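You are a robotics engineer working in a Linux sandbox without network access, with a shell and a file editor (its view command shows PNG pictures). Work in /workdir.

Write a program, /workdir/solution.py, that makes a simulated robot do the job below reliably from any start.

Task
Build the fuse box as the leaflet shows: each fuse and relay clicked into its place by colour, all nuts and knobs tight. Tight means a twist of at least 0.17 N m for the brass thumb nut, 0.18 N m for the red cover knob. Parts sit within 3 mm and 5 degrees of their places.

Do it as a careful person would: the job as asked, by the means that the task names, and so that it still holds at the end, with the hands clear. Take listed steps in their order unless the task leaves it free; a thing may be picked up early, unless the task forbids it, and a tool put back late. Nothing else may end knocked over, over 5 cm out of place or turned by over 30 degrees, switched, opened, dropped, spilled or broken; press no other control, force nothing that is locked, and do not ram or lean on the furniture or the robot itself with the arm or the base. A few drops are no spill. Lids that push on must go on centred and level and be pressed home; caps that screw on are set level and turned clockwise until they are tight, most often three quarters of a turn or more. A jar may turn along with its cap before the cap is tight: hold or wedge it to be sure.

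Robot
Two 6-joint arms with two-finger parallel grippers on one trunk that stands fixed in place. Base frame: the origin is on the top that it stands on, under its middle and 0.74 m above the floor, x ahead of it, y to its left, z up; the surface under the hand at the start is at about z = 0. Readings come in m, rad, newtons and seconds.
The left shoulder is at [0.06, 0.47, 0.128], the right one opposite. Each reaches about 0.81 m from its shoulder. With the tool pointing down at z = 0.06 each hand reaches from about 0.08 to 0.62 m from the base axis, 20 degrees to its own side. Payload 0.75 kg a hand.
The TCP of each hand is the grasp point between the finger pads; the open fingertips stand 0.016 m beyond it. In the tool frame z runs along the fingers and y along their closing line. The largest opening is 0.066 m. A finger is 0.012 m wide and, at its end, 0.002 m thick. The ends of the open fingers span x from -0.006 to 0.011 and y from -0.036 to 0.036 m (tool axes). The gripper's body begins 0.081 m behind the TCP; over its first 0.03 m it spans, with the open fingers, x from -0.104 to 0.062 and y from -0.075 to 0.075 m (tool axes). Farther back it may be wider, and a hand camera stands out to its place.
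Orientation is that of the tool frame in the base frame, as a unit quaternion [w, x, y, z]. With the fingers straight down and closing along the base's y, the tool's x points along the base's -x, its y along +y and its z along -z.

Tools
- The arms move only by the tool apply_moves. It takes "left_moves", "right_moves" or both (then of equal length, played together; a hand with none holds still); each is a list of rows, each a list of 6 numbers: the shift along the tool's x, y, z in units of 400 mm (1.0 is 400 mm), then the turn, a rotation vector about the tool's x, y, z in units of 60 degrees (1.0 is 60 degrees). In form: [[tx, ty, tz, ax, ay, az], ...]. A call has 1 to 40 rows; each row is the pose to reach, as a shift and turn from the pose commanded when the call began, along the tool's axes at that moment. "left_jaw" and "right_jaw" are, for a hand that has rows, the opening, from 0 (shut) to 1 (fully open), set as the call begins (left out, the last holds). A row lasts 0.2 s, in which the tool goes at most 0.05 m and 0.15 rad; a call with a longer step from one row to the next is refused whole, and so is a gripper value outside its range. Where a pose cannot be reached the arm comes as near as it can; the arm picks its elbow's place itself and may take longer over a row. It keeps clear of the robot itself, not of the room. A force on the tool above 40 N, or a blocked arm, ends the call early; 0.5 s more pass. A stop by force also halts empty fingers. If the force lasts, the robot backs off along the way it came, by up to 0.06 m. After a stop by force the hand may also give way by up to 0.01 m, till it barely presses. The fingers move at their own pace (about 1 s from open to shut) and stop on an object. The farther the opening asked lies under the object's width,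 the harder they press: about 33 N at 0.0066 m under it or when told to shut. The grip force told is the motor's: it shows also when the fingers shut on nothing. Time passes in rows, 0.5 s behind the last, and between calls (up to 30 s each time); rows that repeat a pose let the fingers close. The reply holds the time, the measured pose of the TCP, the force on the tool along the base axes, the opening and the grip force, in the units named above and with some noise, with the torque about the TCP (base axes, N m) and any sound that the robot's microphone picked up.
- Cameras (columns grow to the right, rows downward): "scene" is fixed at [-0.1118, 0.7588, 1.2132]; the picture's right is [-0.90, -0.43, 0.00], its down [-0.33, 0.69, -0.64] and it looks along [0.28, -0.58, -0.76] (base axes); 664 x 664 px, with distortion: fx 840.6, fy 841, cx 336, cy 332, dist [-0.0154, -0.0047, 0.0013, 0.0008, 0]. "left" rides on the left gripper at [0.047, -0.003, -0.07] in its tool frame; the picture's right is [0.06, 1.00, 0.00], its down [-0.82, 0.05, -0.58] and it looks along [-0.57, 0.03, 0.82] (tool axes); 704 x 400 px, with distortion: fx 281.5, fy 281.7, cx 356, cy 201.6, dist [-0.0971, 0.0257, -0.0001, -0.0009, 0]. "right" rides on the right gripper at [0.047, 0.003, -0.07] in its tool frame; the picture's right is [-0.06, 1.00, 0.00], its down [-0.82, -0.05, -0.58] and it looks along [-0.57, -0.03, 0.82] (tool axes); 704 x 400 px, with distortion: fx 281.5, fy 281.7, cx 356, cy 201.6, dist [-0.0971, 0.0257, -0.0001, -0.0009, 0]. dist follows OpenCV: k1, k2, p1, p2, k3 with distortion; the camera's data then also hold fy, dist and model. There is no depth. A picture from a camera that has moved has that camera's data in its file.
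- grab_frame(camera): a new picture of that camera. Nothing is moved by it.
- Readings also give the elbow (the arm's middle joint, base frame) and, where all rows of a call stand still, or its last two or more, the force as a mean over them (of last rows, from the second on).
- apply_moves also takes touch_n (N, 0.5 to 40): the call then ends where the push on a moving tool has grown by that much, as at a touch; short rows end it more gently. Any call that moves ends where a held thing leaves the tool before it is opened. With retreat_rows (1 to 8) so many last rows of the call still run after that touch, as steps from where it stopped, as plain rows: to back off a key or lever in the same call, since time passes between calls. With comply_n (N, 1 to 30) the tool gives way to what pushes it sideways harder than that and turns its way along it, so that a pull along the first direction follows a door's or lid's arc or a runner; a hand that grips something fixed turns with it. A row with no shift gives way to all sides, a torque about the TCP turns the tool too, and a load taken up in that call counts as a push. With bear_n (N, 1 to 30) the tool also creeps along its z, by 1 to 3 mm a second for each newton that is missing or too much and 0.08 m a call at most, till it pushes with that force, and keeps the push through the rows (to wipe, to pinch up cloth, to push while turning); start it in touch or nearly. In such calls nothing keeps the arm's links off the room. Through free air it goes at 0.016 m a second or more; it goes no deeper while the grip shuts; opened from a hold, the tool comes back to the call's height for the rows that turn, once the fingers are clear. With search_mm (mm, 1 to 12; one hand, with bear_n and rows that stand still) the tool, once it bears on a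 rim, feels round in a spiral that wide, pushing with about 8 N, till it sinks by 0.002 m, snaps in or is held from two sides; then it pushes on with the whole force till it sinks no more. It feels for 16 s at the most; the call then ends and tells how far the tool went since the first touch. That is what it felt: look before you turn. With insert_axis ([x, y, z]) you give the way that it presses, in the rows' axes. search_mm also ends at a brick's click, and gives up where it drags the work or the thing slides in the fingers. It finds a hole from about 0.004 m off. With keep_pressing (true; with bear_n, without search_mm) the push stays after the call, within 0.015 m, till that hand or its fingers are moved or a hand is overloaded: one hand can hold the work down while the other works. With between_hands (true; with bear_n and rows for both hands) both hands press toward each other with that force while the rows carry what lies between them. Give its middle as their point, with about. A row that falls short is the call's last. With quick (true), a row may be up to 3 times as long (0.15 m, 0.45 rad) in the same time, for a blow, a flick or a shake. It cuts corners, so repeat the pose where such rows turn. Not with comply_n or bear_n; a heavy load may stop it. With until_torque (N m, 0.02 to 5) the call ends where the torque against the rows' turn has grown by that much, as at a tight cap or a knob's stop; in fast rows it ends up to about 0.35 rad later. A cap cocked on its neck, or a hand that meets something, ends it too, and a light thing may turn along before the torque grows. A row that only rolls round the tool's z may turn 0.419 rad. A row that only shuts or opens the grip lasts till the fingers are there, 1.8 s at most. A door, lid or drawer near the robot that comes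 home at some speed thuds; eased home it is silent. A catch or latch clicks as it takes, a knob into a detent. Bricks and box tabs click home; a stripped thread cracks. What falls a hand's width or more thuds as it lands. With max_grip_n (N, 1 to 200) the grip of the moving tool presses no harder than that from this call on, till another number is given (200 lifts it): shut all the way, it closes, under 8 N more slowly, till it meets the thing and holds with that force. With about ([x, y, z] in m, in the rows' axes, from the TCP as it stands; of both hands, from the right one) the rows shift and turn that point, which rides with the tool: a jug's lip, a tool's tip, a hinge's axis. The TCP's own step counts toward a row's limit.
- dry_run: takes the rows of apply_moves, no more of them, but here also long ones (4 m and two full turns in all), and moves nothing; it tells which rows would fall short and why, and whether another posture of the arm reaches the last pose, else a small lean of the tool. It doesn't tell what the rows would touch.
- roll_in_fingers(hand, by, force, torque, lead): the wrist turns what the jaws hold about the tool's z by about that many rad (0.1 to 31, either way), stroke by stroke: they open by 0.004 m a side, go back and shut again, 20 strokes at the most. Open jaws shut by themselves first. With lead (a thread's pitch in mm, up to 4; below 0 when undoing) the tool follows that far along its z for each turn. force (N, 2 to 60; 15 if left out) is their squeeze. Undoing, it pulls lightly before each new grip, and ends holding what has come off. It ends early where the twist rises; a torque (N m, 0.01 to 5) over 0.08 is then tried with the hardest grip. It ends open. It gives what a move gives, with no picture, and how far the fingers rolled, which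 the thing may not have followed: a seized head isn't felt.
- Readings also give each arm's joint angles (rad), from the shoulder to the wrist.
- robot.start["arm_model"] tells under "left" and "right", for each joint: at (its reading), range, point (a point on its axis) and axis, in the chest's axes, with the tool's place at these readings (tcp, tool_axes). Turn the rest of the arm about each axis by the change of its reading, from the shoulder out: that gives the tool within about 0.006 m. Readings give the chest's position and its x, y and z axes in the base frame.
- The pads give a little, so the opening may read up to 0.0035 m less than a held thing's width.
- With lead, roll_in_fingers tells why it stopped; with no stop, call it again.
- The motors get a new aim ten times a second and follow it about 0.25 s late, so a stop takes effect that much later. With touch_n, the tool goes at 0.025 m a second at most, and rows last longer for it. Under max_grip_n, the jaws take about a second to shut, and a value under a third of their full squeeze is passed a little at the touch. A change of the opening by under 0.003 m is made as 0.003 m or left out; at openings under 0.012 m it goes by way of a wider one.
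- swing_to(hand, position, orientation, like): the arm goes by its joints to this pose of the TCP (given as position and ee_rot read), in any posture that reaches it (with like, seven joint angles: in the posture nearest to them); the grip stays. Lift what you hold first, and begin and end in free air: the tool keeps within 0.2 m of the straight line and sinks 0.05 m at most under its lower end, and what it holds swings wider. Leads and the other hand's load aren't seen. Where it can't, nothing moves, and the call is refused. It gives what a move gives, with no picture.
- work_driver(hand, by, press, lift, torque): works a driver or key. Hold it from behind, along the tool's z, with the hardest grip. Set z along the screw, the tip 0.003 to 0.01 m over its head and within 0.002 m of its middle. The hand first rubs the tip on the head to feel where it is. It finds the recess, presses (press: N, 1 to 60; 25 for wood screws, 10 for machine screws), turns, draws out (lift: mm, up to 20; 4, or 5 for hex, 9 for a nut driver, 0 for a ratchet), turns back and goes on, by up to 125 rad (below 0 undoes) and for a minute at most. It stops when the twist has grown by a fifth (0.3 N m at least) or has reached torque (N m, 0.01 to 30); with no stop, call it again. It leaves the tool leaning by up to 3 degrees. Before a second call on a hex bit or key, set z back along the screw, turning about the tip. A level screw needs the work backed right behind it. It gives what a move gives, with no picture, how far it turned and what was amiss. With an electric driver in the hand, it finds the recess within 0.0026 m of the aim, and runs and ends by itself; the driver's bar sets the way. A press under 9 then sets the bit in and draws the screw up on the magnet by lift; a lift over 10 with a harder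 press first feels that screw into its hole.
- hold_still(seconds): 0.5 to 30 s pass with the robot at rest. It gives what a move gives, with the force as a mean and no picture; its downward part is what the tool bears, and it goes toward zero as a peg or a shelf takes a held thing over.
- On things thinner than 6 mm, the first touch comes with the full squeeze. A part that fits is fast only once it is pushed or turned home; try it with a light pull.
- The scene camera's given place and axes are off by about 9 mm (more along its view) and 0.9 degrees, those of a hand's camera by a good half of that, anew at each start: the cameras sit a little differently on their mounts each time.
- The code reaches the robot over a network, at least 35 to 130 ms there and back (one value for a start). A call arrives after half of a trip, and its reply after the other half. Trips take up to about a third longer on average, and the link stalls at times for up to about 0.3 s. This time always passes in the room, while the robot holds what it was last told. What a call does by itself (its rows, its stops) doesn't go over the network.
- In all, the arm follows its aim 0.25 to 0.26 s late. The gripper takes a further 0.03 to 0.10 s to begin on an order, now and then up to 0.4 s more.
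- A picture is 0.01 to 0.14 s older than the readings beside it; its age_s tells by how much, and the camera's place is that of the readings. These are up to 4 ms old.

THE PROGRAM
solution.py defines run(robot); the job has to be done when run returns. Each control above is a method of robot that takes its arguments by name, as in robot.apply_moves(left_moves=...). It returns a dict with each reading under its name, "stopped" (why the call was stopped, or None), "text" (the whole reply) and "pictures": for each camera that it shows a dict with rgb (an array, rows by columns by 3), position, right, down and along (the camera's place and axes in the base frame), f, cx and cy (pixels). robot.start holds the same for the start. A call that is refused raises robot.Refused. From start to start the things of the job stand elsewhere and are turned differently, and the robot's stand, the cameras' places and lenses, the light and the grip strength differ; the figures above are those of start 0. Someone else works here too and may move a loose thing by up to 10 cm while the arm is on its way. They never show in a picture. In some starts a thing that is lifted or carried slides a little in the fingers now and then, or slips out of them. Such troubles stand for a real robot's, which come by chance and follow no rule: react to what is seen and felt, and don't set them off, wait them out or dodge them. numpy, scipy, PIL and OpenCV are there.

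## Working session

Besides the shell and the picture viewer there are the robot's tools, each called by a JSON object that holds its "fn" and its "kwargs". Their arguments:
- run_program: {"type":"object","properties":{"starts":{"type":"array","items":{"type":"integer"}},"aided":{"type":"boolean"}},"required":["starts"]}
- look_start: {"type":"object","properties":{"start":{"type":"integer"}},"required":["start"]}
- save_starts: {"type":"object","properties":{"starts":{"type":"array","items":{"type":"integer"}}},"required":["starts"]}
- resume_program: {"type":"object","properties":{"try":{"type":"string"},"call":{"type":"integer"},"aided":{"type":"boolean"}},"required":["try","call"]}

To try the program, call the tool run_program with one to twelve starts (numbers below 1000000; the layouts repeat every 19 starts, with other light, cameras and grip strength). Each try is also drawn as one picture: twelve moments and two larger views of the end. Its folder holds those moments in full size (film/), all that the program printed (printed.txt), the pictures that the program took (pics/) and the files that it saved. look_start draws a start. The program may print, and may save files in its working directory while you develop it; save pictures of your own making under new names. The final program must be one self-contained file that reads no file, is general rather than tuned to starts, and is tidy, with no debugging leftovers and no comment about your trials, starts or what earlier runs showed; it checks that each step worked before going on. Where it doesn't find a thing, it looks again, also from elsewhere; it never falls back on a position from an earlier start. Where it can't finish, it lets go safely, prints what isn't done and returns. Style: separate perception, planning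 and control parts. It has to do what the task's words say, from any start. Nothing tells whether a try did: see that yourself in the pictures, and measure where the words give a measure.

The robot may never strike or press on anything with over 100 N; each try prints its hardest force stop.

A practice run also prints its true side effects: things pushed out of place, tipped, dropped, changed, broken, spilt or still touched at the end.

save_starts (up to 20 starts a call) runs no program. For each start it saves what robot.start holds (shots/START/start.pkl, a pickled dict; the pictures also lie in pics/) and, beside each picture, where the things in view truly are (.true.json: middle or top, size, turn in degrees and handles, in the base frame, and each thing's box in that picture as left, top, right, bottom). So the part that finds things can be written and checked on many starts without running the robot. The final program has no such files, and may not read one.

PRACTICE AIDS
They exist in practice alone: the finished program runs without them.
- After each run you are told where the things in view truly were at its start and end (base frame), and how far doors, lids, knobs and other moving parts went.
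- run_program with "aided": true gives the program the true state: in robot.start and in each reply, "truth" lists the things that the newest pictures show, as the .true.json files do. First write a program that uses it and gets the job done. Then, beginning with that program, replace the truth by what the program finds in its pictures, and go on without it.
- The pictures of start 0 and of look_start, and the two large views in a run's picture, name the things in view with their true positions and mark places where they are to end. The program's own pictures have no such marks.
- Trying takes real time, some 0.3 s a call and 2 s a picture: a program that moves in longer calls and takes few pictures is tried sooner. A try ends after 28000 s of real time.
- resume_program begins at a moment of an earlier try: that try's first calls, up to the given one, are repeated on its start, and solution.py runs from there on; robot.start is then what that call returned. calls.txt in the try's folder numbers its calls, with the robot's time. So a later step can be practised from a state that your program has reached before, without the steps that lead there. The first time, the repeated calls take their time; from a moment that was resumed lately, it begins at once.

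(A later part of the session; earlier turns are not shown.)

```bash
cd /workdir; ls; ls src dev tmp runs
```

```text
dev
pics
runs
shots
solution.py
src
start0
tmp
dev:
ba1.py
base0.py
box1.py
cal1.py
fing.py
kin.py
lib.py
mont.py
pk.py
sag.py
t1.py
vis0.py

runs:
002_start0
003_start0
003_start3
004_start1
004_start16
005_start1

src:
a_geometry.py
b_kit.py
c_vision.py
d_models.py
e_arm.py

tmp:
R1.pkl
R16.pkl
a.png
all.txt
ba1.pkl
box1.pkl
mounts.pkl
sc0.png
sc12.png
sc18.png
sc6.png
```

```bash
cd /workdir; cat src/a_geometry.py src/b_kit.py src/c_vision.py
```

```text
"""Builds the fuse box: main fuse, washers, nuts, relays, blade fuses, cover and knobs.

The file has these parts: geometry, the kit's dimensions, perception, the arm's model,
control, planning and the job. Poses are 4 x 4 matrices; lengths are in metres.
"""
from dataclasses import dataclass, field
from itertools import product
from typing import Callable

import cv2
import numpy as np
from scipy.ndimage import gaussian_filter1d, maximum_filter1d
from scipy.optimize import least_squares, linear_sum_assignment
from scipy.spatial.transform import Rotation

# ======================================================================================
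# Geometry
# ======================================================================================

MM = 0.001
DEG = np.pi / 180
X, Y, Z = np.eye(3)


def frame(position=(0, 0, 0), axes=None):
    pose = np.eye(4)
    pose[:3, 3] = position
    if axes is not None:
        pose[:3, :3] = axes
    return pose


def twist(vector):
    """The pose with this shift and rotation vector."""
    return frame(vector[:3], cv2.Rodrigues(np.array(vector[3:], float))[0])


def untwist(pose):
    return np.r_[pose[:3, 3], Rotation.from_matrix(pose[:3, :3]).as_rotvec()]


def shift(x=0.0, y=0.0, z=0.0):
    return frame((x, y, z))


def turn(axis, angle):
    return twist(np.r_[0, 0, 0, axis * angle])


def level(x, y, z=0.0, yaw=0.0):
    return shift(x, y, z) @ turn(Z, yaw)


def inverse(pose):
    return frame(-pose[:3, :3].T @ pose[:3, 3], pose[:3, :3].T)


def carry(pose, points):
    return np.asarray(points) @ pose[:3, :3].T + pose[:3, 3]


def origin(pose):
    return pose[:3, 3]


def yaw_of(pose):
    return np.arctan2(pose[1, 0] - pose[0, 1], pose[0, 0] + pose[1, 1])


def tilt_of(pose):
    return np.arccos(min(1.0, abs(pose[2, 2])))


def levelled(pose, z=None):
    return level(pose[0, 3], pose[1, 3], pose[2, 3] if z is None else z, yaw_of(pose))


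def gap(start, goal):
    """Shift and rotation vector from one pose to another, along the base's axes."""
    rotation = Rotation.from_matrix(goal[:3, :3] @ start[:3, :3].T)
    return np.r_[origin(goal) - origin(start), rotation.as_rotvec()]


def between(start, goal, share):
    step = twist(gap(start, goal) * share)
    return frame(origin(start) + origin(step), step[:3, :3] @ start[:3, :3])


def apart(first, second):
    """Distance of two poses as seen from above."""
    return float(np.hypot(*(origin(first) - origin(second))[:2]))


def unit(vectors):
    return vectors / (np.linalg.norm(vectors, axis=-1, keepdims=True) + 1e-12)


def wrapped(angle, period=2 * np.pi):
    return (angle + period / 2) % period - period / 2


def hand_pose(position, heading=0.0, lean=0.0):
    """Fingers down, camera facing along the heading; leaning makes it face further down."""
    return level(*position, heading) @ turn(Y, np.pi + lean)


def heading_of(hand):
    return np.arctan2(-hand[0, 1], hand[1, 1])


# ======================================================================================
# The kit and the gripper
# ======================================================================================

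# The box's frame lies on the table under its middle: x towards the studs, y towards the cable.
BOX_SIZE = np.array([248, 116, 30]) * MM
BOX_TOP = BOX_SIZE[2]
FUSE_SOCKETS = [np.array([-77 + 15 * index, -24.4]) * MM for index in range(8)]
RELAY_SOCKETS = [np.array([-72.5 + 32 * index, 25.6]) * MM for index in range(4)]
FUSE_MARK = np.array([11.22, 31.25]) * MM
RELAY_MARK = np.array([24.25, 30.25]) * MM

# A finger's outline in the tool's frame; y counts from its pad.
FINGER_BACK = np.array([[17.45, 21.45, -29], [8.43, 1.97, 16]]) * MM
FINGER_END = np.array([[8.14, -0.09, 16], [-1.28, -0.14, 16]]) * MM
FINGER_FRONT = np.array([[-1.28, -0.14, 16], [-23.68, 6.13, -45]]) * MM
FINGERTIP = np.array([3.4, 0, 16]) * MM
WIDEST = 66 * MM


# ======================================================================================
# Perception: pictures, edges and model fitting
# ======================================================================================

PROFILE_STEP = 0.5  # px between the samples of a profile across an edge


class View:
    """A picture with its lens, its camera's pose and the pixels that no finger hides."""

    def __init__(self, picture):
        self.rgb = cv2.GaussianBlur(np.asarray(picture["rgb"], np.float32), (0, 0), 0.7)
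        self.focal = np.array([picture["f"], picture.get("fy", picture["f"])], float)
        self.centre = np.array([picture["cx"], picture["cy"]], float) - 0.5
        self.distortion = np.array(picture.get("dist", np.zeros(5)), float)
        axes = np.column_stack([picture["right"], picture["down"], picture["along"]])
        self.read_pose = frame(picture["position"], Rotation.from_matrix(axes).as_matrix())
        self.pose = self.read_pose
        self.clear = np.ones(self.rgb.shape[:2], np.float32)
        self.joints = self.hand = self.opening = None

    def pixels(self, points):
        """Pixels of points in the camera's frame."""
        flat = np.clip(points[..., :2] / np.maximum(points[..., 2:], 1e-4), -3, 3)
        x, y = flat[..., 0], flat[..., 1]
        k1, k2, p1, p2 = self.distortion[:4]
        r2 = np.minimum(x * x + y * y, 3.0)
        radial = 1 + r2 * (k1 + k2 * r2)
        bent = np.stack([x * radial + 2 * p1 * x * y + p2 * (r2 + 2 * x * x),
                         y * radial + 2 * p2 * x * y + p1 * (r2 + 2 * y * y)], -1)
        return bent * self.focal + self.centre

    def project(self, pose, points):
        return self.pixels(carry(inverse(self.pose) @ pose, points))

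    def shows(self, pixels):
        return sample(self.clear, pixels, cv2.BORDER_CONSTANT) > 0.99

    def hide(self, pose, outline, margin=7):
        """Marks what lies behind a closed outline as hidden."""
        outline = np.asarray(outline)
        dense = np.linspace(outline, np.roll(outline, -1, 0), 12, axis=1).reshape(-1, 3)
        polygon = [np.round(self.project(pose, dense)).astype(np.int32)]
        cv2.fillPoly(self.clear, polygon, 0)
        cv2.polylines(self.clear, polygon, True, 0, margin)

    def colours(self, pose, points):
        """Colours of those of the points that are in sight."""
        pixels = self.project(pose, points)
        return sample(self.rgb, pixels)[self.shows(pixels)]

    def plan(self, image, middle, span, cell):
        """The image laid on the level plane through middle, and the plane's points."""
        steps = np.arange(-span, span + cell / 2, cell)
        points = np.stack(np.meshgrid(steps, steps, [0.0]), -1)[:, :, 0] + middle
        pixels = self.project(np.eye(4), points)
        return sample(image, pixels), self.shows(pixels), points


def sample(image, pixels, border=cv2.BORDER_REPLICATE):
    grid = np.asarray(pixels, np.float32).reshape(len(pixels), -1, 2)
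    values = cv2.remap(image, grid, None, cv2.INTER_LINEAR, borderMode=border)
    return values.reshape(pixels.shape[:-1] + image.shape[2:])


def brightness(rgb):
    return rgb.mean(-1)


def chroma(rgb):
    """Colour as a complex number: its angle is the hue, its size the saturation."""
    red, green, blue = np.moveaxis(rgb, -1, 0)
    return (red - (green + blue) / 2 + 0.866j * (green - blue)) / (rgb.max(-1) + 12)


def ramp(value, low, high):
    return np.clip((value - low) / (high - low), 0, 1).astype(np.float32)


def tinted(hue, width, weak=0.15, strong=0.45):
    """A measure from 0 to 1 of how well colours match a hue (degrees)."""
    def likeness(rgb):
        colour = chroma(rgb) * np.exp(-1j * hue * DEG)
        return ramp(abs(colour), weak, strong) * ramp(abs(np.angle(colour)) / DEG, 2 * width, width)
    return likeness


def greyness(rgb):
    return ramp(abs(chroma(rgb)), 0.3, 0.1)


def across(values, pixels):
    """The profiles so many pixels further in and further out."""
    steps = round(pixels / PROFILE_STEP)
    return np.roll(values, steps, 1), np.roll(values, -steps, 1)


def any_step(profiles):
    inner, outer = across(profiles, 1)
    return np.linalg.norm(inner - outer, axis=-1) / 14


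def bright_inside(profiles):
    inner, outer = across(brightness(profiles), 1)
    return (inner - outer) / 8


def dark_inside(profiles):
    return -bright_inside(profiles)


def colour_inside(likeness):
    def strength(profiles):
        inner, outer = across(likeness(profiles), 2.5)
        return any_step(profiles) * ramp(inner - outer, 0.05, 0.45)
    return strength


def line_of(measure, half_width, contrast):
    def strength(profiles):
        values = measure(profiles)
        inner, outer = across(values, half_width)
        is_line = ramp(values - np.maximum(inner, outer), -contrast / 4, contrast / 4)
        return (values - (inner + outer) / 2) * is_line / contrast
    return strength


@dataclass
class Edge:
    """Points along an edge of a model. Strength rates profiles; 1 is a faint edge."""
    points: np.ndarray
    along: np.ndarray
    outward: np.ndarray
    strength: Callable
    noise: float = 1.0  # px

    def moved(self, pose):
        axes = pose[:3, :3].T
        return Edge(carry(pose, self.points), self.along @ axes, self.outward @ axes,
                    self.strength, self.noise)

    def only(self, keep):
        return Edge(self.points[keep], self.along[keep], self.outward[keep],
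                    self.strength, self.noise)


def joined(edges):
    stacks = [np.vstack([getattr(edge, name) for edge in edges])
              for name in ("points", "along", "outward")]
    return Edge(*stacks, edges[0].strength, edges[0].noise)


def polygon(corners, spacing, strength, noise=1.0):
    points, along = [], []
    for start, end in zip(corners, np.roll(corners, -1, 0)):
        count = int(np.linalg.norm(end - start) / spacing)
        for share in np.linspace(0, 1, count + 2)[1:-1]:
            points.append(start + share * (end - start))
            along.append(unit(end - start))
    points = np.array(points)
    return Edge(points, np.array(along), unit(points - np.mean(corners, 0)), strength, noise)


def rectangle(x, y, z, width, depth):
    return np.array([[x + a * width / 2, y + b * depth / 2, z]
                     for a, b in ((-1, -1), (1, -1), (1, 1), (-1, 1))])


def spokes(count):
    angles = np.arange(count) * 2 * np.pi / count
    return np.column_stack([np.cos(angles), np.sin(angles), np.zeros(count)])


def circle(middle, radius, strength, noise=1.0, count=28):
    outward = spokes(count)
    return Edge(middle + radius * outward, np.cross(Z, outward), outward, strength, noise)


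def hull_from(eye, vertices):
    """The vertices on the outline of a convex body, in order."""
    ahead = unit(vertices.mean(0) - eye)
    sideways = np.linalg.svd(ahead[None])[2][1:]
    rays = vertices - eye
    flat = (rays @ sideways.T) / (rays @ ahead)[:, None]
    return vertices[cv2.convexHull(flat.astype(np.float32), returnPoints=False).ravel()]


def bevelled_box(size, middle, bevel):
    half = np.array(size) / 2
    return np.array([middle + np.array(signs) * (half - bevel * (1 - axis))
                     for signs in product((-1, 1), repeat=3) for axis in np.eye(3)])


class Profiles:
    """Edge strengths along the normals of a model's edges, as one picture shows them."""

    def __init__(self, view, edges, pose, reach):
        self.offsets = np.arange(-reach, reach + 0.01, PROFILE_STEP)
        border = 10
        wide = np.arange(-border, len(self.offsets) + border) * PROFILE_STEP - reach
        strengths, slopes, noises, shown = [], [], [], []
        nudged = [pose @ twist(step) for step in np.eye(6) * 1e-5]
        for edge in edges:
            pixels = view.project(pose, edge.points)
            along = unit(view.project(pose, edge.points + 1e-4 * edge.along) - pixels)
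            outward = view.project(pose, edge.points + 1e-4 * edge.outward) - pixels
            normal = along[:, ::-1] * [-1, 1]
            normal *= np.where((normal * outward).sum(1) < 0, -1, 1)[:, None]
            line = pixels[:, None] + wide[:, None] * normal[:, None]
            colours = np.mean([sample(view.rgb, line + side * along[:, None])
                               for side in (-1.3, 0, 1.3)], 0)
            strengths.append((edge.strength(colours) * view.shows(line))[:, border:-border])
            slopes.append(np.column_stack(
                [((view.project(other, edge.points) - pixels) * normal).sum(1) / 1e-5
                 for other in nudged]))
            noises.append(np.full(len(pixels), edge.noise))
            shown.append(view.shows(pixels))
        self.shown = np.concatenate(shown)
        self.strengths = np.maximum(np.vstack(strengths), 0)[self.shown]
        self.slopes = np.vstack(slopes)[self.shown]
        self.noises = np.concatenate(noises)[self.shown]

    def peaks(self):
        """How far out each edge point truly lies (px), and how sure that is (0 to 1)."""
        nearness = np.exp(-0.7 * (self.offsets / self.offsets[-1]) ** 2)
        best = (np.sqrt(self.strengths) * nearness)[:, 1:-1].argmax(1) + 1
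        rows = np.arange(len(best))
        for _ in range(2):
            uphill = np.argmax([self.strengths[rows, best + side] for side in (-1, 0, 1)], 0)
            best = np.clip(best + uphill - 1, 1, len(self.offsets) - 2)
        before, peak, after = (self.strengths[rows, best + side] for side in (-1, 0, 1))
        fraction = np.clip((after - before) / (2 * (2 * peak - before - after) + 1e-9), -1, 1)
        sure = ramp(peak, 0.5, 1.5) * (peak >= np.maximum(before, after))
        return self.offsets[best] + PROFILE_STEP * fraction, sure

    def best_guess(self, spread):
        """The change of pose within the spread that puts most points on an edge."""
        random = np.random.default_rng(0)
        votes = self.strengths / (self.strengths + 2) / self.noises[:, None]
        rows = np.arange(len(votes))
        leaders = np.zeros((1, 6))
        for scale, count in ((1.2, 2500), (0.35, 60), (0.12, 40)):
            blur = max(1.0, 0.2 * scale * self.offsets[-1])
            soft = gaussian_filter1d(maximum_filter1d(votes, int(blur) | 1), blur)
            soft[:, [0, -1]] = 0
            jitter = random.normal(size=(count, len(leaders), 6)) * spread * scale
            guesses = np.vstack([leaders, (leaders + jitter).reshape(-1, 6)])
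            places = (guesses @ self.slopes.T - self.offsets[0]) / PROFILE_STEP + 0.5
            scores = soft[rows, np.clip(places, 0, votes.shape[1] - 1).astype(int)].sum(1)
            scores *= 1 - 0.004 * ((guesses / spread) ** 2).sum(1)
            leaders = guesses[np.argsort(-scores)[:25]]
        return leaders[0]


@dataclass
class Fit:
    pose: np.ndarray
    matched: float = 0.0  # number of edge points that lie on an edge
    share: float = 0.0  # their share of the points in sight
    covariance: np.ndarray = None


def spread_of(flat, height, tilt, yaw):
    """How far a pose may be off, from millimetres and degrees."""
    return np.array([flat * MM, flat * MM, height * MM, tilt * DEG, tilt * DEG, yaw * DEG])


def fit_model(view, model, guess, spread):
    """Moves a model from the guess onto the picture's edges; model(eye) gives its edges."""
    def profiles(pose, reach):
        return Profiles(view, model(origin(inverse(pose) @ view.pose)), pose, reach)

    pose = guess
    found = profiles(pose, 2)
    for scale in (1, 0.3):
        if len(found.slopes) < 8:
            return Fit(guess)
        reach = 3 * np.percentile(np.linalg.norm(found.slopes * spread * scale, axis=1), 80)
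        if reach > 3:
            found = profiles(pose, min(round(reach) + 1, 60))
            pose = pose @ twist(found.best_guess(spread * scale))
    for reach in (4, 3, 2):
        found = profiles(pose, reach)
        if len(found.slopes) < 8:
            return Fit(guess)
        offsets, sure = found.peaks()
        drift, step = untwist(inverse(guess) @ pose), np.zeros(6)
        for _ in range(6):
            misses = offsets - found.slopes @ step
            weights = sure / found.noises ** 2 / (1 + (misses / (0.3 * reach)) ** 2) ** 2
            information = found.slopes.T @ (found.slopes * weights[:, None]) + np.diag(spread ** -2)
            step = np.linalg.solve(
                information, found.slopes.T @ (weights * offsets) - drift / spread ** 2)
        pose = pose @ twist(step)
    matched = float((sure * (abs(misses) < 0.5 + 0.6 * found.noises)).sum())
    return Fit(pose, matched, matched / len(sure), np.linalg.inv(information))


def propose(view, image, patches, middle, span, yaws, scales=(1.0,), cell=1.5 * MM, count=4):
    """Level poses near middle where a pattern of (corners, weight) patches suits the image."""
    plan, shown, points = view.plan(image, middle, span, cell)
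    size = int(max(np.linalg.norm(corners[:, :2], axis=1).max() for corners, _ in patches)
               * max(scales) / cell) + 12
    around = cv2.GaussianBlur(plan * shown, (0, 0), 5) / (
        cv2.GaussianBlur(shown.astype(np.float32), (0, 0), 5) + 1e-3)
    plan = np.pad((plan - around) * shown, size)
    eye, proposals = origin(view.pose), []
    for yaw, scale in product(yaws, scales):
        pattern = np.zeros((2 * size + 1,) * 2, np.float32)
        for corners, weight in patches:
            layer = np.zeros((6 * size + 3,) * 2, np.float32)
            flat = 3 * (carry(turn(Z, yaw), corners)[:, :2] * scale / cell + size) + 1
            cv2.fillPoly(layer, [np.round(flat).astype(np.int32)], weight)
            pattern += cv2.resize(layer, pattern.shape, interpolation=cv2.INTER_AREA)
        pattern = cv2.GaussianBlur(pattern, (0, 0), 1.0)
        match = cv2.matchTemplate(plan, pattern / np.linalg.norm(pattern), cv2.TM_CCORR)
        for _ in range(count if len(yaws) == 1 else 1):
            _, score, _, (column, row) = cv2.minMaxLoc(match)
            cv2.circle(match, (column, row), 6, -1e9, -1)
            place = eye + (points[row, column] - eye) / scale
            proposals.append((score, level(*place, yaw)))
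    return [pose for _, pose in sorted(proposals, key=lambda item: -item[0])[:count]]
```

```bash
cd /workdir; cat src/d_models.py src/e_arm.py dev/lib.py dev/t1.py; cat solution.py
```

```text
# ======================================================================================
# Perception: the things of the job
# ======================================================================================

WHITE_LINE = line_of(brightness, 2.5, 12)


def finger_edges(opening):
    edges = []
    for side, (ends, shares, outward) in product((-1, 1), (
            (FINGER_BACK, np.linspace(0.3, 0.95, 14), X),
            (FINGER_END, np.linspace(0.25, 0.75, 5), -Y),
            (FINGER_FRONT, np.linspace(0.05, 0.9, 20), -Y))):
        start, end = (ends + Y * opening / 2) * [1, side, 1]
        rows = np.ones((len(shares), 1))
        edges.append(Edge(start + shares[:, None] * (end - start), rows * unit(end - start),
                          rows * outward * [1, side, 1], dark_inside, 0.4))
    return [joined(edges)]


def hide_fingers(view):
    knuckle = 0.75 * FINGER_BACK[0] + 0.25 * FINGER_BACK[1]
    outline = np.array([knuckle, FINGER_BACK[1], *FINGER_END, FINGER_FRONT[1],
                        FINGER_FRONT[1] + [-0.01, 0, -0.025], FINGER_FRONT[1] + [0, 0.1, -0.025],
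                        knuckle + 0.08 * Y])
    view.clear[:] = 1
    for side in (-1, 1):
        view.hide(view.hand, (outline + Y * view.opening / 2) * [1, side, 1])


def find_mount(views, told):
    """The camera's pose on the tool, from where the fingers show; None if they do not."""
    spread = spread_of(5, 5, 0.35, 0.35)

    def fits_from(mount, spread):
        fits = []
        for view in views:
            view.pose, view.clear[:] = np.eye(4), 1
            edges = [edge.moved(inverse(mount)) for edge in finger_edges(view.opening)]
            fits.append(fit_model(view, lambda eye: edges, np.eye(4), spread))
        return fits

    best = max(fits_from(told, spread), key=lambda fit: fit.matched)
    rough = told @ frame(-origin(best.pose))
    spread[:3] = 1.2 * MM
    good = [fit for fit in fits_from(rough, spread) if fit.share > 0.65]
    if len(good) < 2:
        return None
    prior = np.diag(spread ** -2)
    weights = [np.linalg.inv(fit.covariance) for fit in good]
    change = np.linalg.solve(sum(weights) - (len(good) - 1) * prior,
                             sum(w @ untwist(fit.pose) for w, fit in zip(weights, good)))
    return rough @ inverse(twist(change))


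def socket_marks(grown=0.0):
    return [rectangle(*place, BOX_TOP, *(size + grown))
            for places, size in ((FUSE_SOCKETS, FUSE_MARK), (RELAY_SOCKETS, RELAY_MARK))
            for place in places]


BOX_EDGES = [joined([polygon(mark, 5 * MM, WHITE_LINE, 0.5) for mark in socket_marks()]),
             polygon(rectangle(0, 0, BOX_TOP, *BOX_SIZE[:2]), 10 * MM, any_step, 1.5)]


def box_model(eye):
    return BOX_EDGES


def propose_box(view, middle, span, yaws, scales):
    lines = cv2.morphologyEx(brightness(view.rgb), cv2.MORPH_TOPHAT, np.ones((7, 7)))
    patches = [(mark, weight) for weight in (1, -1) for mark in socket_marks(weight * 1.5 * MM)]
    poses = propose(view, np.minimum(lines, 60), patches, np.r_[middle[:2], BOX_TOP], span, yaws, scales)
    return [pose @ shift(z=-BOX_TOP) for pose in poses]


# ======================================================================================
# The arm's model
# ======================================================================================


class Chain:
    """An arm's kinematics, and how its true pose departs from what the motors read."""

    ERROR_SPREAD = np.r_[[0.05] * 6, [0.02] * 4, 0.3 * MM, 0.15 * MM, 0.4 * MM, [0.002] * 3]

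    def __init__(self, description, chest):
        self.used = [index for index, axis in enumerate(description["axis"]) if np.any(axis)]
        self.rest = np.array(description["at"])[self.used]
        self.limits = np.array(description["range"])[self.used]
        self.pivots = carry(chest, np.array(description["point"])[self.used])
        self.axes = unit(np.array(description["axis"])[self.used] @ chest[:3, :3].T)
        tool_axes = Rotation.from_matrix(np.transpose(description["tool_axes"])).as_matrix()
        self.tool = chest @ frame(description["tcp"], tool_axes)
        self.shoulder = self.pivots[1]
        self.errors = np.zeros(len(self.ERROR_SPREAD))  # joint zeros, flex, tool

    def forward(self, joints):
        """The tool's pose as it would be read, and its Jacobian."""
        pose, axes, pivots = np.eye(4), [], []
        for axis, pivot, angle in zip(self.axes, self.pivots, joints - self.rest):
            axes.append(pose[:3, :3] @ axis)
            pivots.append(pose[:3, :3] @ pivot + pose[:3, 3])
            rotation = cv2.Rodrigues(axis * angle)[0]
            pose = pose @ frame(pivot - rotation @ pivot, rotation)
        pose = pose @ self.tool
        return pose, np.hstack([np.cross(axes, origin(pose) - pivots), axes]).T

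    def truly(self, joints, errors=None):
        """The tool's true pose, and its Jacobian."""
        errors = self.errors if errors is None else errors
        levers = self.forward(joints)[1][2]
        pose, jacobian = self.forward(joints + errors[:6] + np.r_[0, errors[6:10], 0] * levers)
        return pose @ twist(errors[10:]), jacobian

    def solve(self, goal, joints, model=None):
        """Joint readings near the given ones that put the tool truly at the goal, or None."""
        joints = np.array(joints, float)
        for _ in range(40):
            pose, jacobian = (model or self.truly)(joints)
            miss = gap(pose, goal)
            if abs(miss).max() < 2e-5:
                return joints
            step = np.linalg.solve(jacobian.T @ jacobian + 1e-6 * np.eye(6), jacobian.T @ miss)
            joints += step * min(1, 0.4 / abs(step).max())
        return None


@dataclass
class Sighting:
    """A level thing on the table, as a hand's camera saw it."""
    chain: Chain
    joints: np.ndarray
    thing: str
    in_tool: np.ndarray
    covariance: np.ndarray


def calibrate(sightings):
    """Sets the chains' errors so that all sightings agree; gives the things' poses."""
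    chains = list(dict.fromkeys(sighting.chain for sighting in sightings))
    rough = {s.thing: s.chain.truly(s.joints)[0] @ s.in_tool for s in sightings}
    floor = np.diag(spread_of(0.2, 0.2, 0.06, 0.06) ** 2)
    whiteners = [np.linalg.inv(np.linalg.cholesky(s.covariance + floor)) for s in sightings]

    def unpack(values):
        errors, places = np.split(values, [len(chains) * len(Chain.ERROR_SPREAD)])
        return (dict(zip(chains, errors.reshape(len(chains), -1))),
                {thing: level(x, y, 0, yaw) for thing, (x, y, yaw) in zip(rough, places.reshape(-1, 3))})

    def misses(values):
        errors, poses = unpack(values)
        rows = [error / Chain.ERROR_SPREAD for error in errors.values()]
        for s, whitener in zip(sightings, whiteners):
            seen = s.chain.truly(s.joints, errors[s.chain])[0] @ s.in_tool
            rows.append(whitener @ untwist(inverse(seen) @ poses[s.thing]))
        return np.concatenate(rows)

    start = np.concatenate([chain.errors for chain in chains]
                           + [[*origin(pose)[:2], yaw_of(pose)] for pose in rough.values()])
    result = least_squares(misses, start, x_scale="jac", max_nfev=4)
    result = least_squares(misses, result.x, x_scale="jac", loss="soft_l1", f_scale=2, max_nfev=4)
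    errors, poses = unpack(result.x)
    for chain, error in errors.items():
        chain.errors = error
    calibrate.last = result.fun  #DEV
    return poses


import glob,pickle,json,sys,time
for _f in sorted(glob.glob('/workdir/src/*.py')): exec(compile(open(_f).read(),_f,'exec'))
np.set_printoptions(precision=2,suppress=True,linewidth=170)
def qpose(l,h):
    q=l[h+'_ee_rot']; return frame(l[h+'_position'],Rotation.from_quat([q[1],q[2],q[3],q[0]]).as_matrix())
def start_of(s): return pickle.load(open(f'/workdir/shots/{s}/start.pkl','rb'))
def truth(s): return json.load(open(f'/workdir/shots/{s%19}/pics/000_scene.true.json'))['things']
def P6(p): return np.r_[origin(p)*1000,np.degrees(untwist(inverse(levelled(p))@p)[3:5]),np.degrees(yaw_of(p))]
def draw(view,items,scale=2,crop=None):
    im=(255*(view.rgb[:,:,::-1]/255)**0.7*(0.6+0.4*view.clear[...,None])).astype(np.uint8)
    im=cv2.resize(im,None,fx=scale,fy=scale,interpolation=cv2.INTER_CUBIC); allp=[]
    for k,(model,pose) in enumerate(items):
        for e in model(origin(inverse(pose)@view.pose)):
            for p in view.project(pose,e.points):
                p=(p+0.5)*scale-0.5; allp.append(p); cv2.circle(im,(int(p[0]*4),int(p[1]*4)),4,[(0,255,0),(255,0,255),(0,255,255)][k%3],-1,cv2.LINE_AA,2)
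    if crop:
        c=np.mean(allp,0); im=cv2.getRectSubPix(im,crop,(float(np.clip(c[0],0,im.shape[1])),float(np.clip(c[1],0,im.shape[0]))))
    return im[::-1,::-1].copy()
def sheet(ims,cols,name='/workdir/tmp/a.png'):
    ims=list(ims)
    while len(ims)%cols: ims.append(np.zeros_like(ims[0]))
    cv2.imwrite(name,np.vstack([np.hstack(ims[k:k+cols]) for k in range(0,len(ims),cols)]))
from lib import *
def setup(s,h):
    d=start_of(s); ch=Chain(d['arm_model'][h],shift(z=0.128)); told=inverse(qpose(d,h))@View(d['pictures'][h]).read_pose
    def load(f):
        r,l=pickle.load(open(f,'rb')); v=View(r['pictures'][h]); v.opening=l[h+'_width']; v.l=l
        v.joints=ch.solve(v.read_pose@inverse(told),np.array(l[h+'_joint angles'])[ch.used],ch.forward); return v
    m=find_mount([load(f) for f in sorted(glob.glob(f'../runs/004_start{s}/*jaw{h[0].upper()}.pkl'))[:3]],told)
    def place(v):
        v.hand=ch.truly(v.joints)[0]; v.pose=v.hand@m; hide_fingers(v); return v
    return ch,told,m,load,place
if __name__=='__main__':
  for s in (1,16):
    ch,told,m,load,place=setup(s,'right'); print(untwist(inverse(told)@m)*1000)
    S=[];B=None
    for f in sorted(glob.glob(f'../runs/004_start{s}/*box.pkl')):
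        v=place(load(f)); t=time.time()
        if B is None: ft=max((fit_model(v,box_model,p,spread_of(2,6,3,2)) for p in propose_box(v,origin(v.pose),0.2,np.arange(-135,-44,3)*DEG,(0.9,0.95,1,1.05,1.1))),key=lambda f:f.matched)
        else: ft=fit_model(v,box_model,B,spread_of(3,3,1,1))
        t1=time.time()-t
        S.append(Sighting(ch,v.joints,'box',inverse(v.hand)@ft.pose,ft.covariance)); B=calibrate(S)['box']
        print(f[-11:-8],P6(ft.pose),round(ft.matched),round(ft.share,2),round(t1,2),round(time.time()-t,2),untwist(inverse(qpose(v.l,'right'))@v.read_pose@inverse(told))*1000)
    print(P6(B),ch.errors*1000,calibrate.last.std())
    vs=[place(load(f)) for f in sorted(glob.glob(f'../runs/004_start{s}/*rack.pkl')+glob.glob(f'../runs/004_start{s}/*box.pkl'))]
    pickle.dump(([v.__dict__ for v in vs],B),open(f'../tmp/R{s}.pkl','wb'))
import numpy as np
from scipy.spatial.transform import Rotation as Rot
import cv2
def rv(w): return cv2.Rodrigues(np.asarray(w,float))[0]
def lg(R): return Rot.from_matrix(R).as_rotvec()
def qm(q): return Rot.from_quat([q[1],q[2],q[3],q[0]]).as_matrix()
USED=[0,1,3,4,5,6]
class Kin:
    def __init__(s,m,chest=(0,0,0.128)):
        s.at=np.array(m['at'])[USED]; s.pt=np.array(m['point'])[USED]+chest
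        s.ax=np.array(m['axis'])[USED]; s.ax/=np.linalg.norm(s.ax,axis=1)[:,None]
        s.p=np.array(m['tcp'])+chest; s.R=Rot.from_matrix(np.array(m['tool_axes']).T).as_matrix()
        s.rng=np.array(m['range'])[USED]
    def fk(s,q,jac=False):
        R=np.eye(3);t=np.zeros(3);A=[];P=[]
        for a,p,d in zip(s.ax,s.pt,q-s.at):
            A.append(R@a);P.append(R@p+t)
            r=rv(a*d); t=t+R@(p-r@p); R=R@r
        p=R@s.p+t; R=R@s.R
        if jac:
            A=np.array(A);P=np.array(P)
            return p,R,np.vstack([np.cross(A,p-P).T,A.T])
        return p,R
    def ik(s,p,R,q):
        q=np.array(q,float)
        for _ in range(60):
            p0,R0,J=s.fk(q,True)
            e=np.r_[p-p0,lg(R@R0.T)]
            if np.abs(e).max()<1e-7: break
            d=np.linalg.solve(J.T@J+1e-7*np.eye(6),J.T@e)
            q+=d*min(1,0.3/np.abs(d).max())
        return q
import numpy as np, cv2, pickle, time
from scipy.spatial.transform import Rotation as Rot
DOWN=np.diag([-1.,1,-1])
def rz(a): return Rot.from_euler('z',a,degrees=True).as_matrix()
def ry(a): return Rot.from_euler('y',a,degrees=True).as_matrix()
def rx(a): return Rot.from_euler('x',a,degrees=True).as_matrix()
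def qm(q): return Rot.from_quat([q[1],q[2],q[3],q[0]]).as_matrix()
class Bot:
    def __init__(s,robot):
        s.r=robot; s.last=robot.start; s.n=0
    def pose(s,h): return np.array(s.last[h+'_position']),qm(s.last[h+'_ee_rot'])
    def go(s,h,p,R,jaw=None,step=0.03,**kw):
        p0,R0=s.pose(h)
        d=R0.T@(np.array(p)-p0); w=Rot.from_matrix(R0.T@R).as_rotvec()
        n=int(max(1,np.ceil(np.linalg.norm(d)/step),np.ceil(np.linalg.norm(w)/0.12)))
        rows=[list(np.r_[d*k/n/0.4,w*k/n/np.radians(60)]) for k in range(1,n+1)]
        a={h+'_moves':rows}
        if jaw is not None: a[h+'_jaw']=jaw
        t=time.time()
        s.last=s.r.apply_moves(**a,**kw)
        p1,R1=s.pose(h)
        print('go',h,np.round(p,4),'err',np.round((p1-p)*1000,1),np.round(np.degrees(Rot.from_matrix(R1@R.T).as_rotvec()),2),'F',s.last[h+'_contact_force'],s.last['stopped'],list(s.last.get('pictures',{})),round(time.time()-t,2),s.last['time'])
        return s.last
    def pic(s,c,name):
        t=time.time()
        r=s.r.grab_frame(camera=c)
        pickle.dump((r,{k:v for k,v in s.last.items() if k!='pictures'}),open(f'{s.n:03d}_{name}.pkl','wb')); s.n+=1
        print('pic',name,round(time.time()-t,2),list(r.keys()))
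        return r
import sys
def quat(R):
    q=Rot.from_matrix(R).as_quat(); return [float(q[3]),float(q[0]),float(q[1]),float(q[2])]
def run(robot):
    sys.stdout=open('log.txt','w',buffering=1)
    np.set_printoptions(precision=1,suppress=True,linewidth=170)
    b=Bot(robot); h='right'; K=Kin(robot.start['arm_model'][h]); S={}; log=[]
    rng=np.random.default_rng(0)
    def swing(p,R):
        b.last=robot.swing_to(hand=h,position=list(map(float,p)),orientation=quat(R)); S['c']=(np.array(p),R)
    def Q(): return np.array(b.last['right_joint angles'])[USED]
    def rows(tag,poses,**kw):
        p0,R0=S['c']
        b.last=robot.apply_moves(right_moves=[list(np.r_[R0.T@(p-p0)/0.4,lg(R0.T@R)/np.radians(60)]) for p,R in poses],**kw); S['c']=poses[-1]
        log.append((tag,[K.ik(p,R,Q()) for p,R in poses],{k:v for k,v in b.last.items() if k not in('truth',)}))
    def jr(tag,qs,**kw): rows(tag,[K.fk(q) for q in qs],**kw)
    def show(tag): print(tag,b.last['time'],np.array(b.last['right_position'])*1000,S['c'][0]*1000,b.last['right_contact_force'],b.last['stopped'],{k:v for k,v in b.last.items() if not k.startswith(('left','right_','chest','right joints')) and k not in('text','time','stopped','truth','pictures')})
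    swing([0.42,-0.6,0.08],DOWN); q0=K.ik(*S['c'],Q())
    rows('x',[S['c']]*5,right_jaw=0)
    fr=np.array([3,11,8,3,4,3])/1000
    jr('x',[q0+fr*a for a in(2.5,-2,1.6,-1.3,1,-.7,0)])
    for k in range(20): rows('const',[S['c']])
    for k in range(10): rows('const4',[S['c']]*4)
    for k in range(8):
        b.last=robot.hold_still(seconds=0.5); log.append(('hold',[q0],b.last))
    for k in range(25):
        q=q0+rng.normal(0,0.003,6); jr('appr',[q-0.03,q-0.02,q-0.01,q])
    for k in range(20):
        q=q0+rng.normal(0,0.003,6); jr('slow',[q-0.03,q-0.02,q-0.012,q-0.007,q-0.004,q-0.002,q,q])
    for k in range(20):
        q=q0+rng.normal(0,0.003,6); jr('dith',[q+(fr+0.002)*a for a in(2.5,-2,1.6,-1.3,1,-.7,0)])
    p,R=S['c']
    rows('touch',[(p-[0,0,0.01*k],R) for k in range(1,9)],touch_n=6); show('touch6')
    S['c']=b.pose(h); p,R=S['c']
    rows('x',[S['c']]*2); show('still')
    for d in (0,4,8,12,16,20,24,28,20,12,4,-4,-12,-20):
        rows('press',[(p-[0,0,0.001*d],R)]*3); show('press')
    rows('bear',[S['c']]*8,bear_n=5); show('bear5')
    rows('x',[S['c']]*2); show('still')
    rows('bear',[S['c']]*8,bear_n=20); show('bear20')
    rows('x',[S['c']]*2); show('still')
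    rows('bear',[S['c']]*8,bear_n=10,keep_pressing=True); show('bear10keep')
    rows('x',[S['c']]*2); show('still')
    rows('bear',[S['c']]*3,bear_n=12,search_mm=3); show('search')
    rows('x',[S['c']]*2); show('still')
    p,R=S['c']
    rows('x',[(p+[0,0,0.03],R)]*2); show('up')
    pickle.dump((log,q0),open('log.pkl','wb'))
    b.last=robot.roll_in_fingers(hand=h,by=3,lead=1.25,torque=0.25); show('roll'); print(b.last['text'])
```

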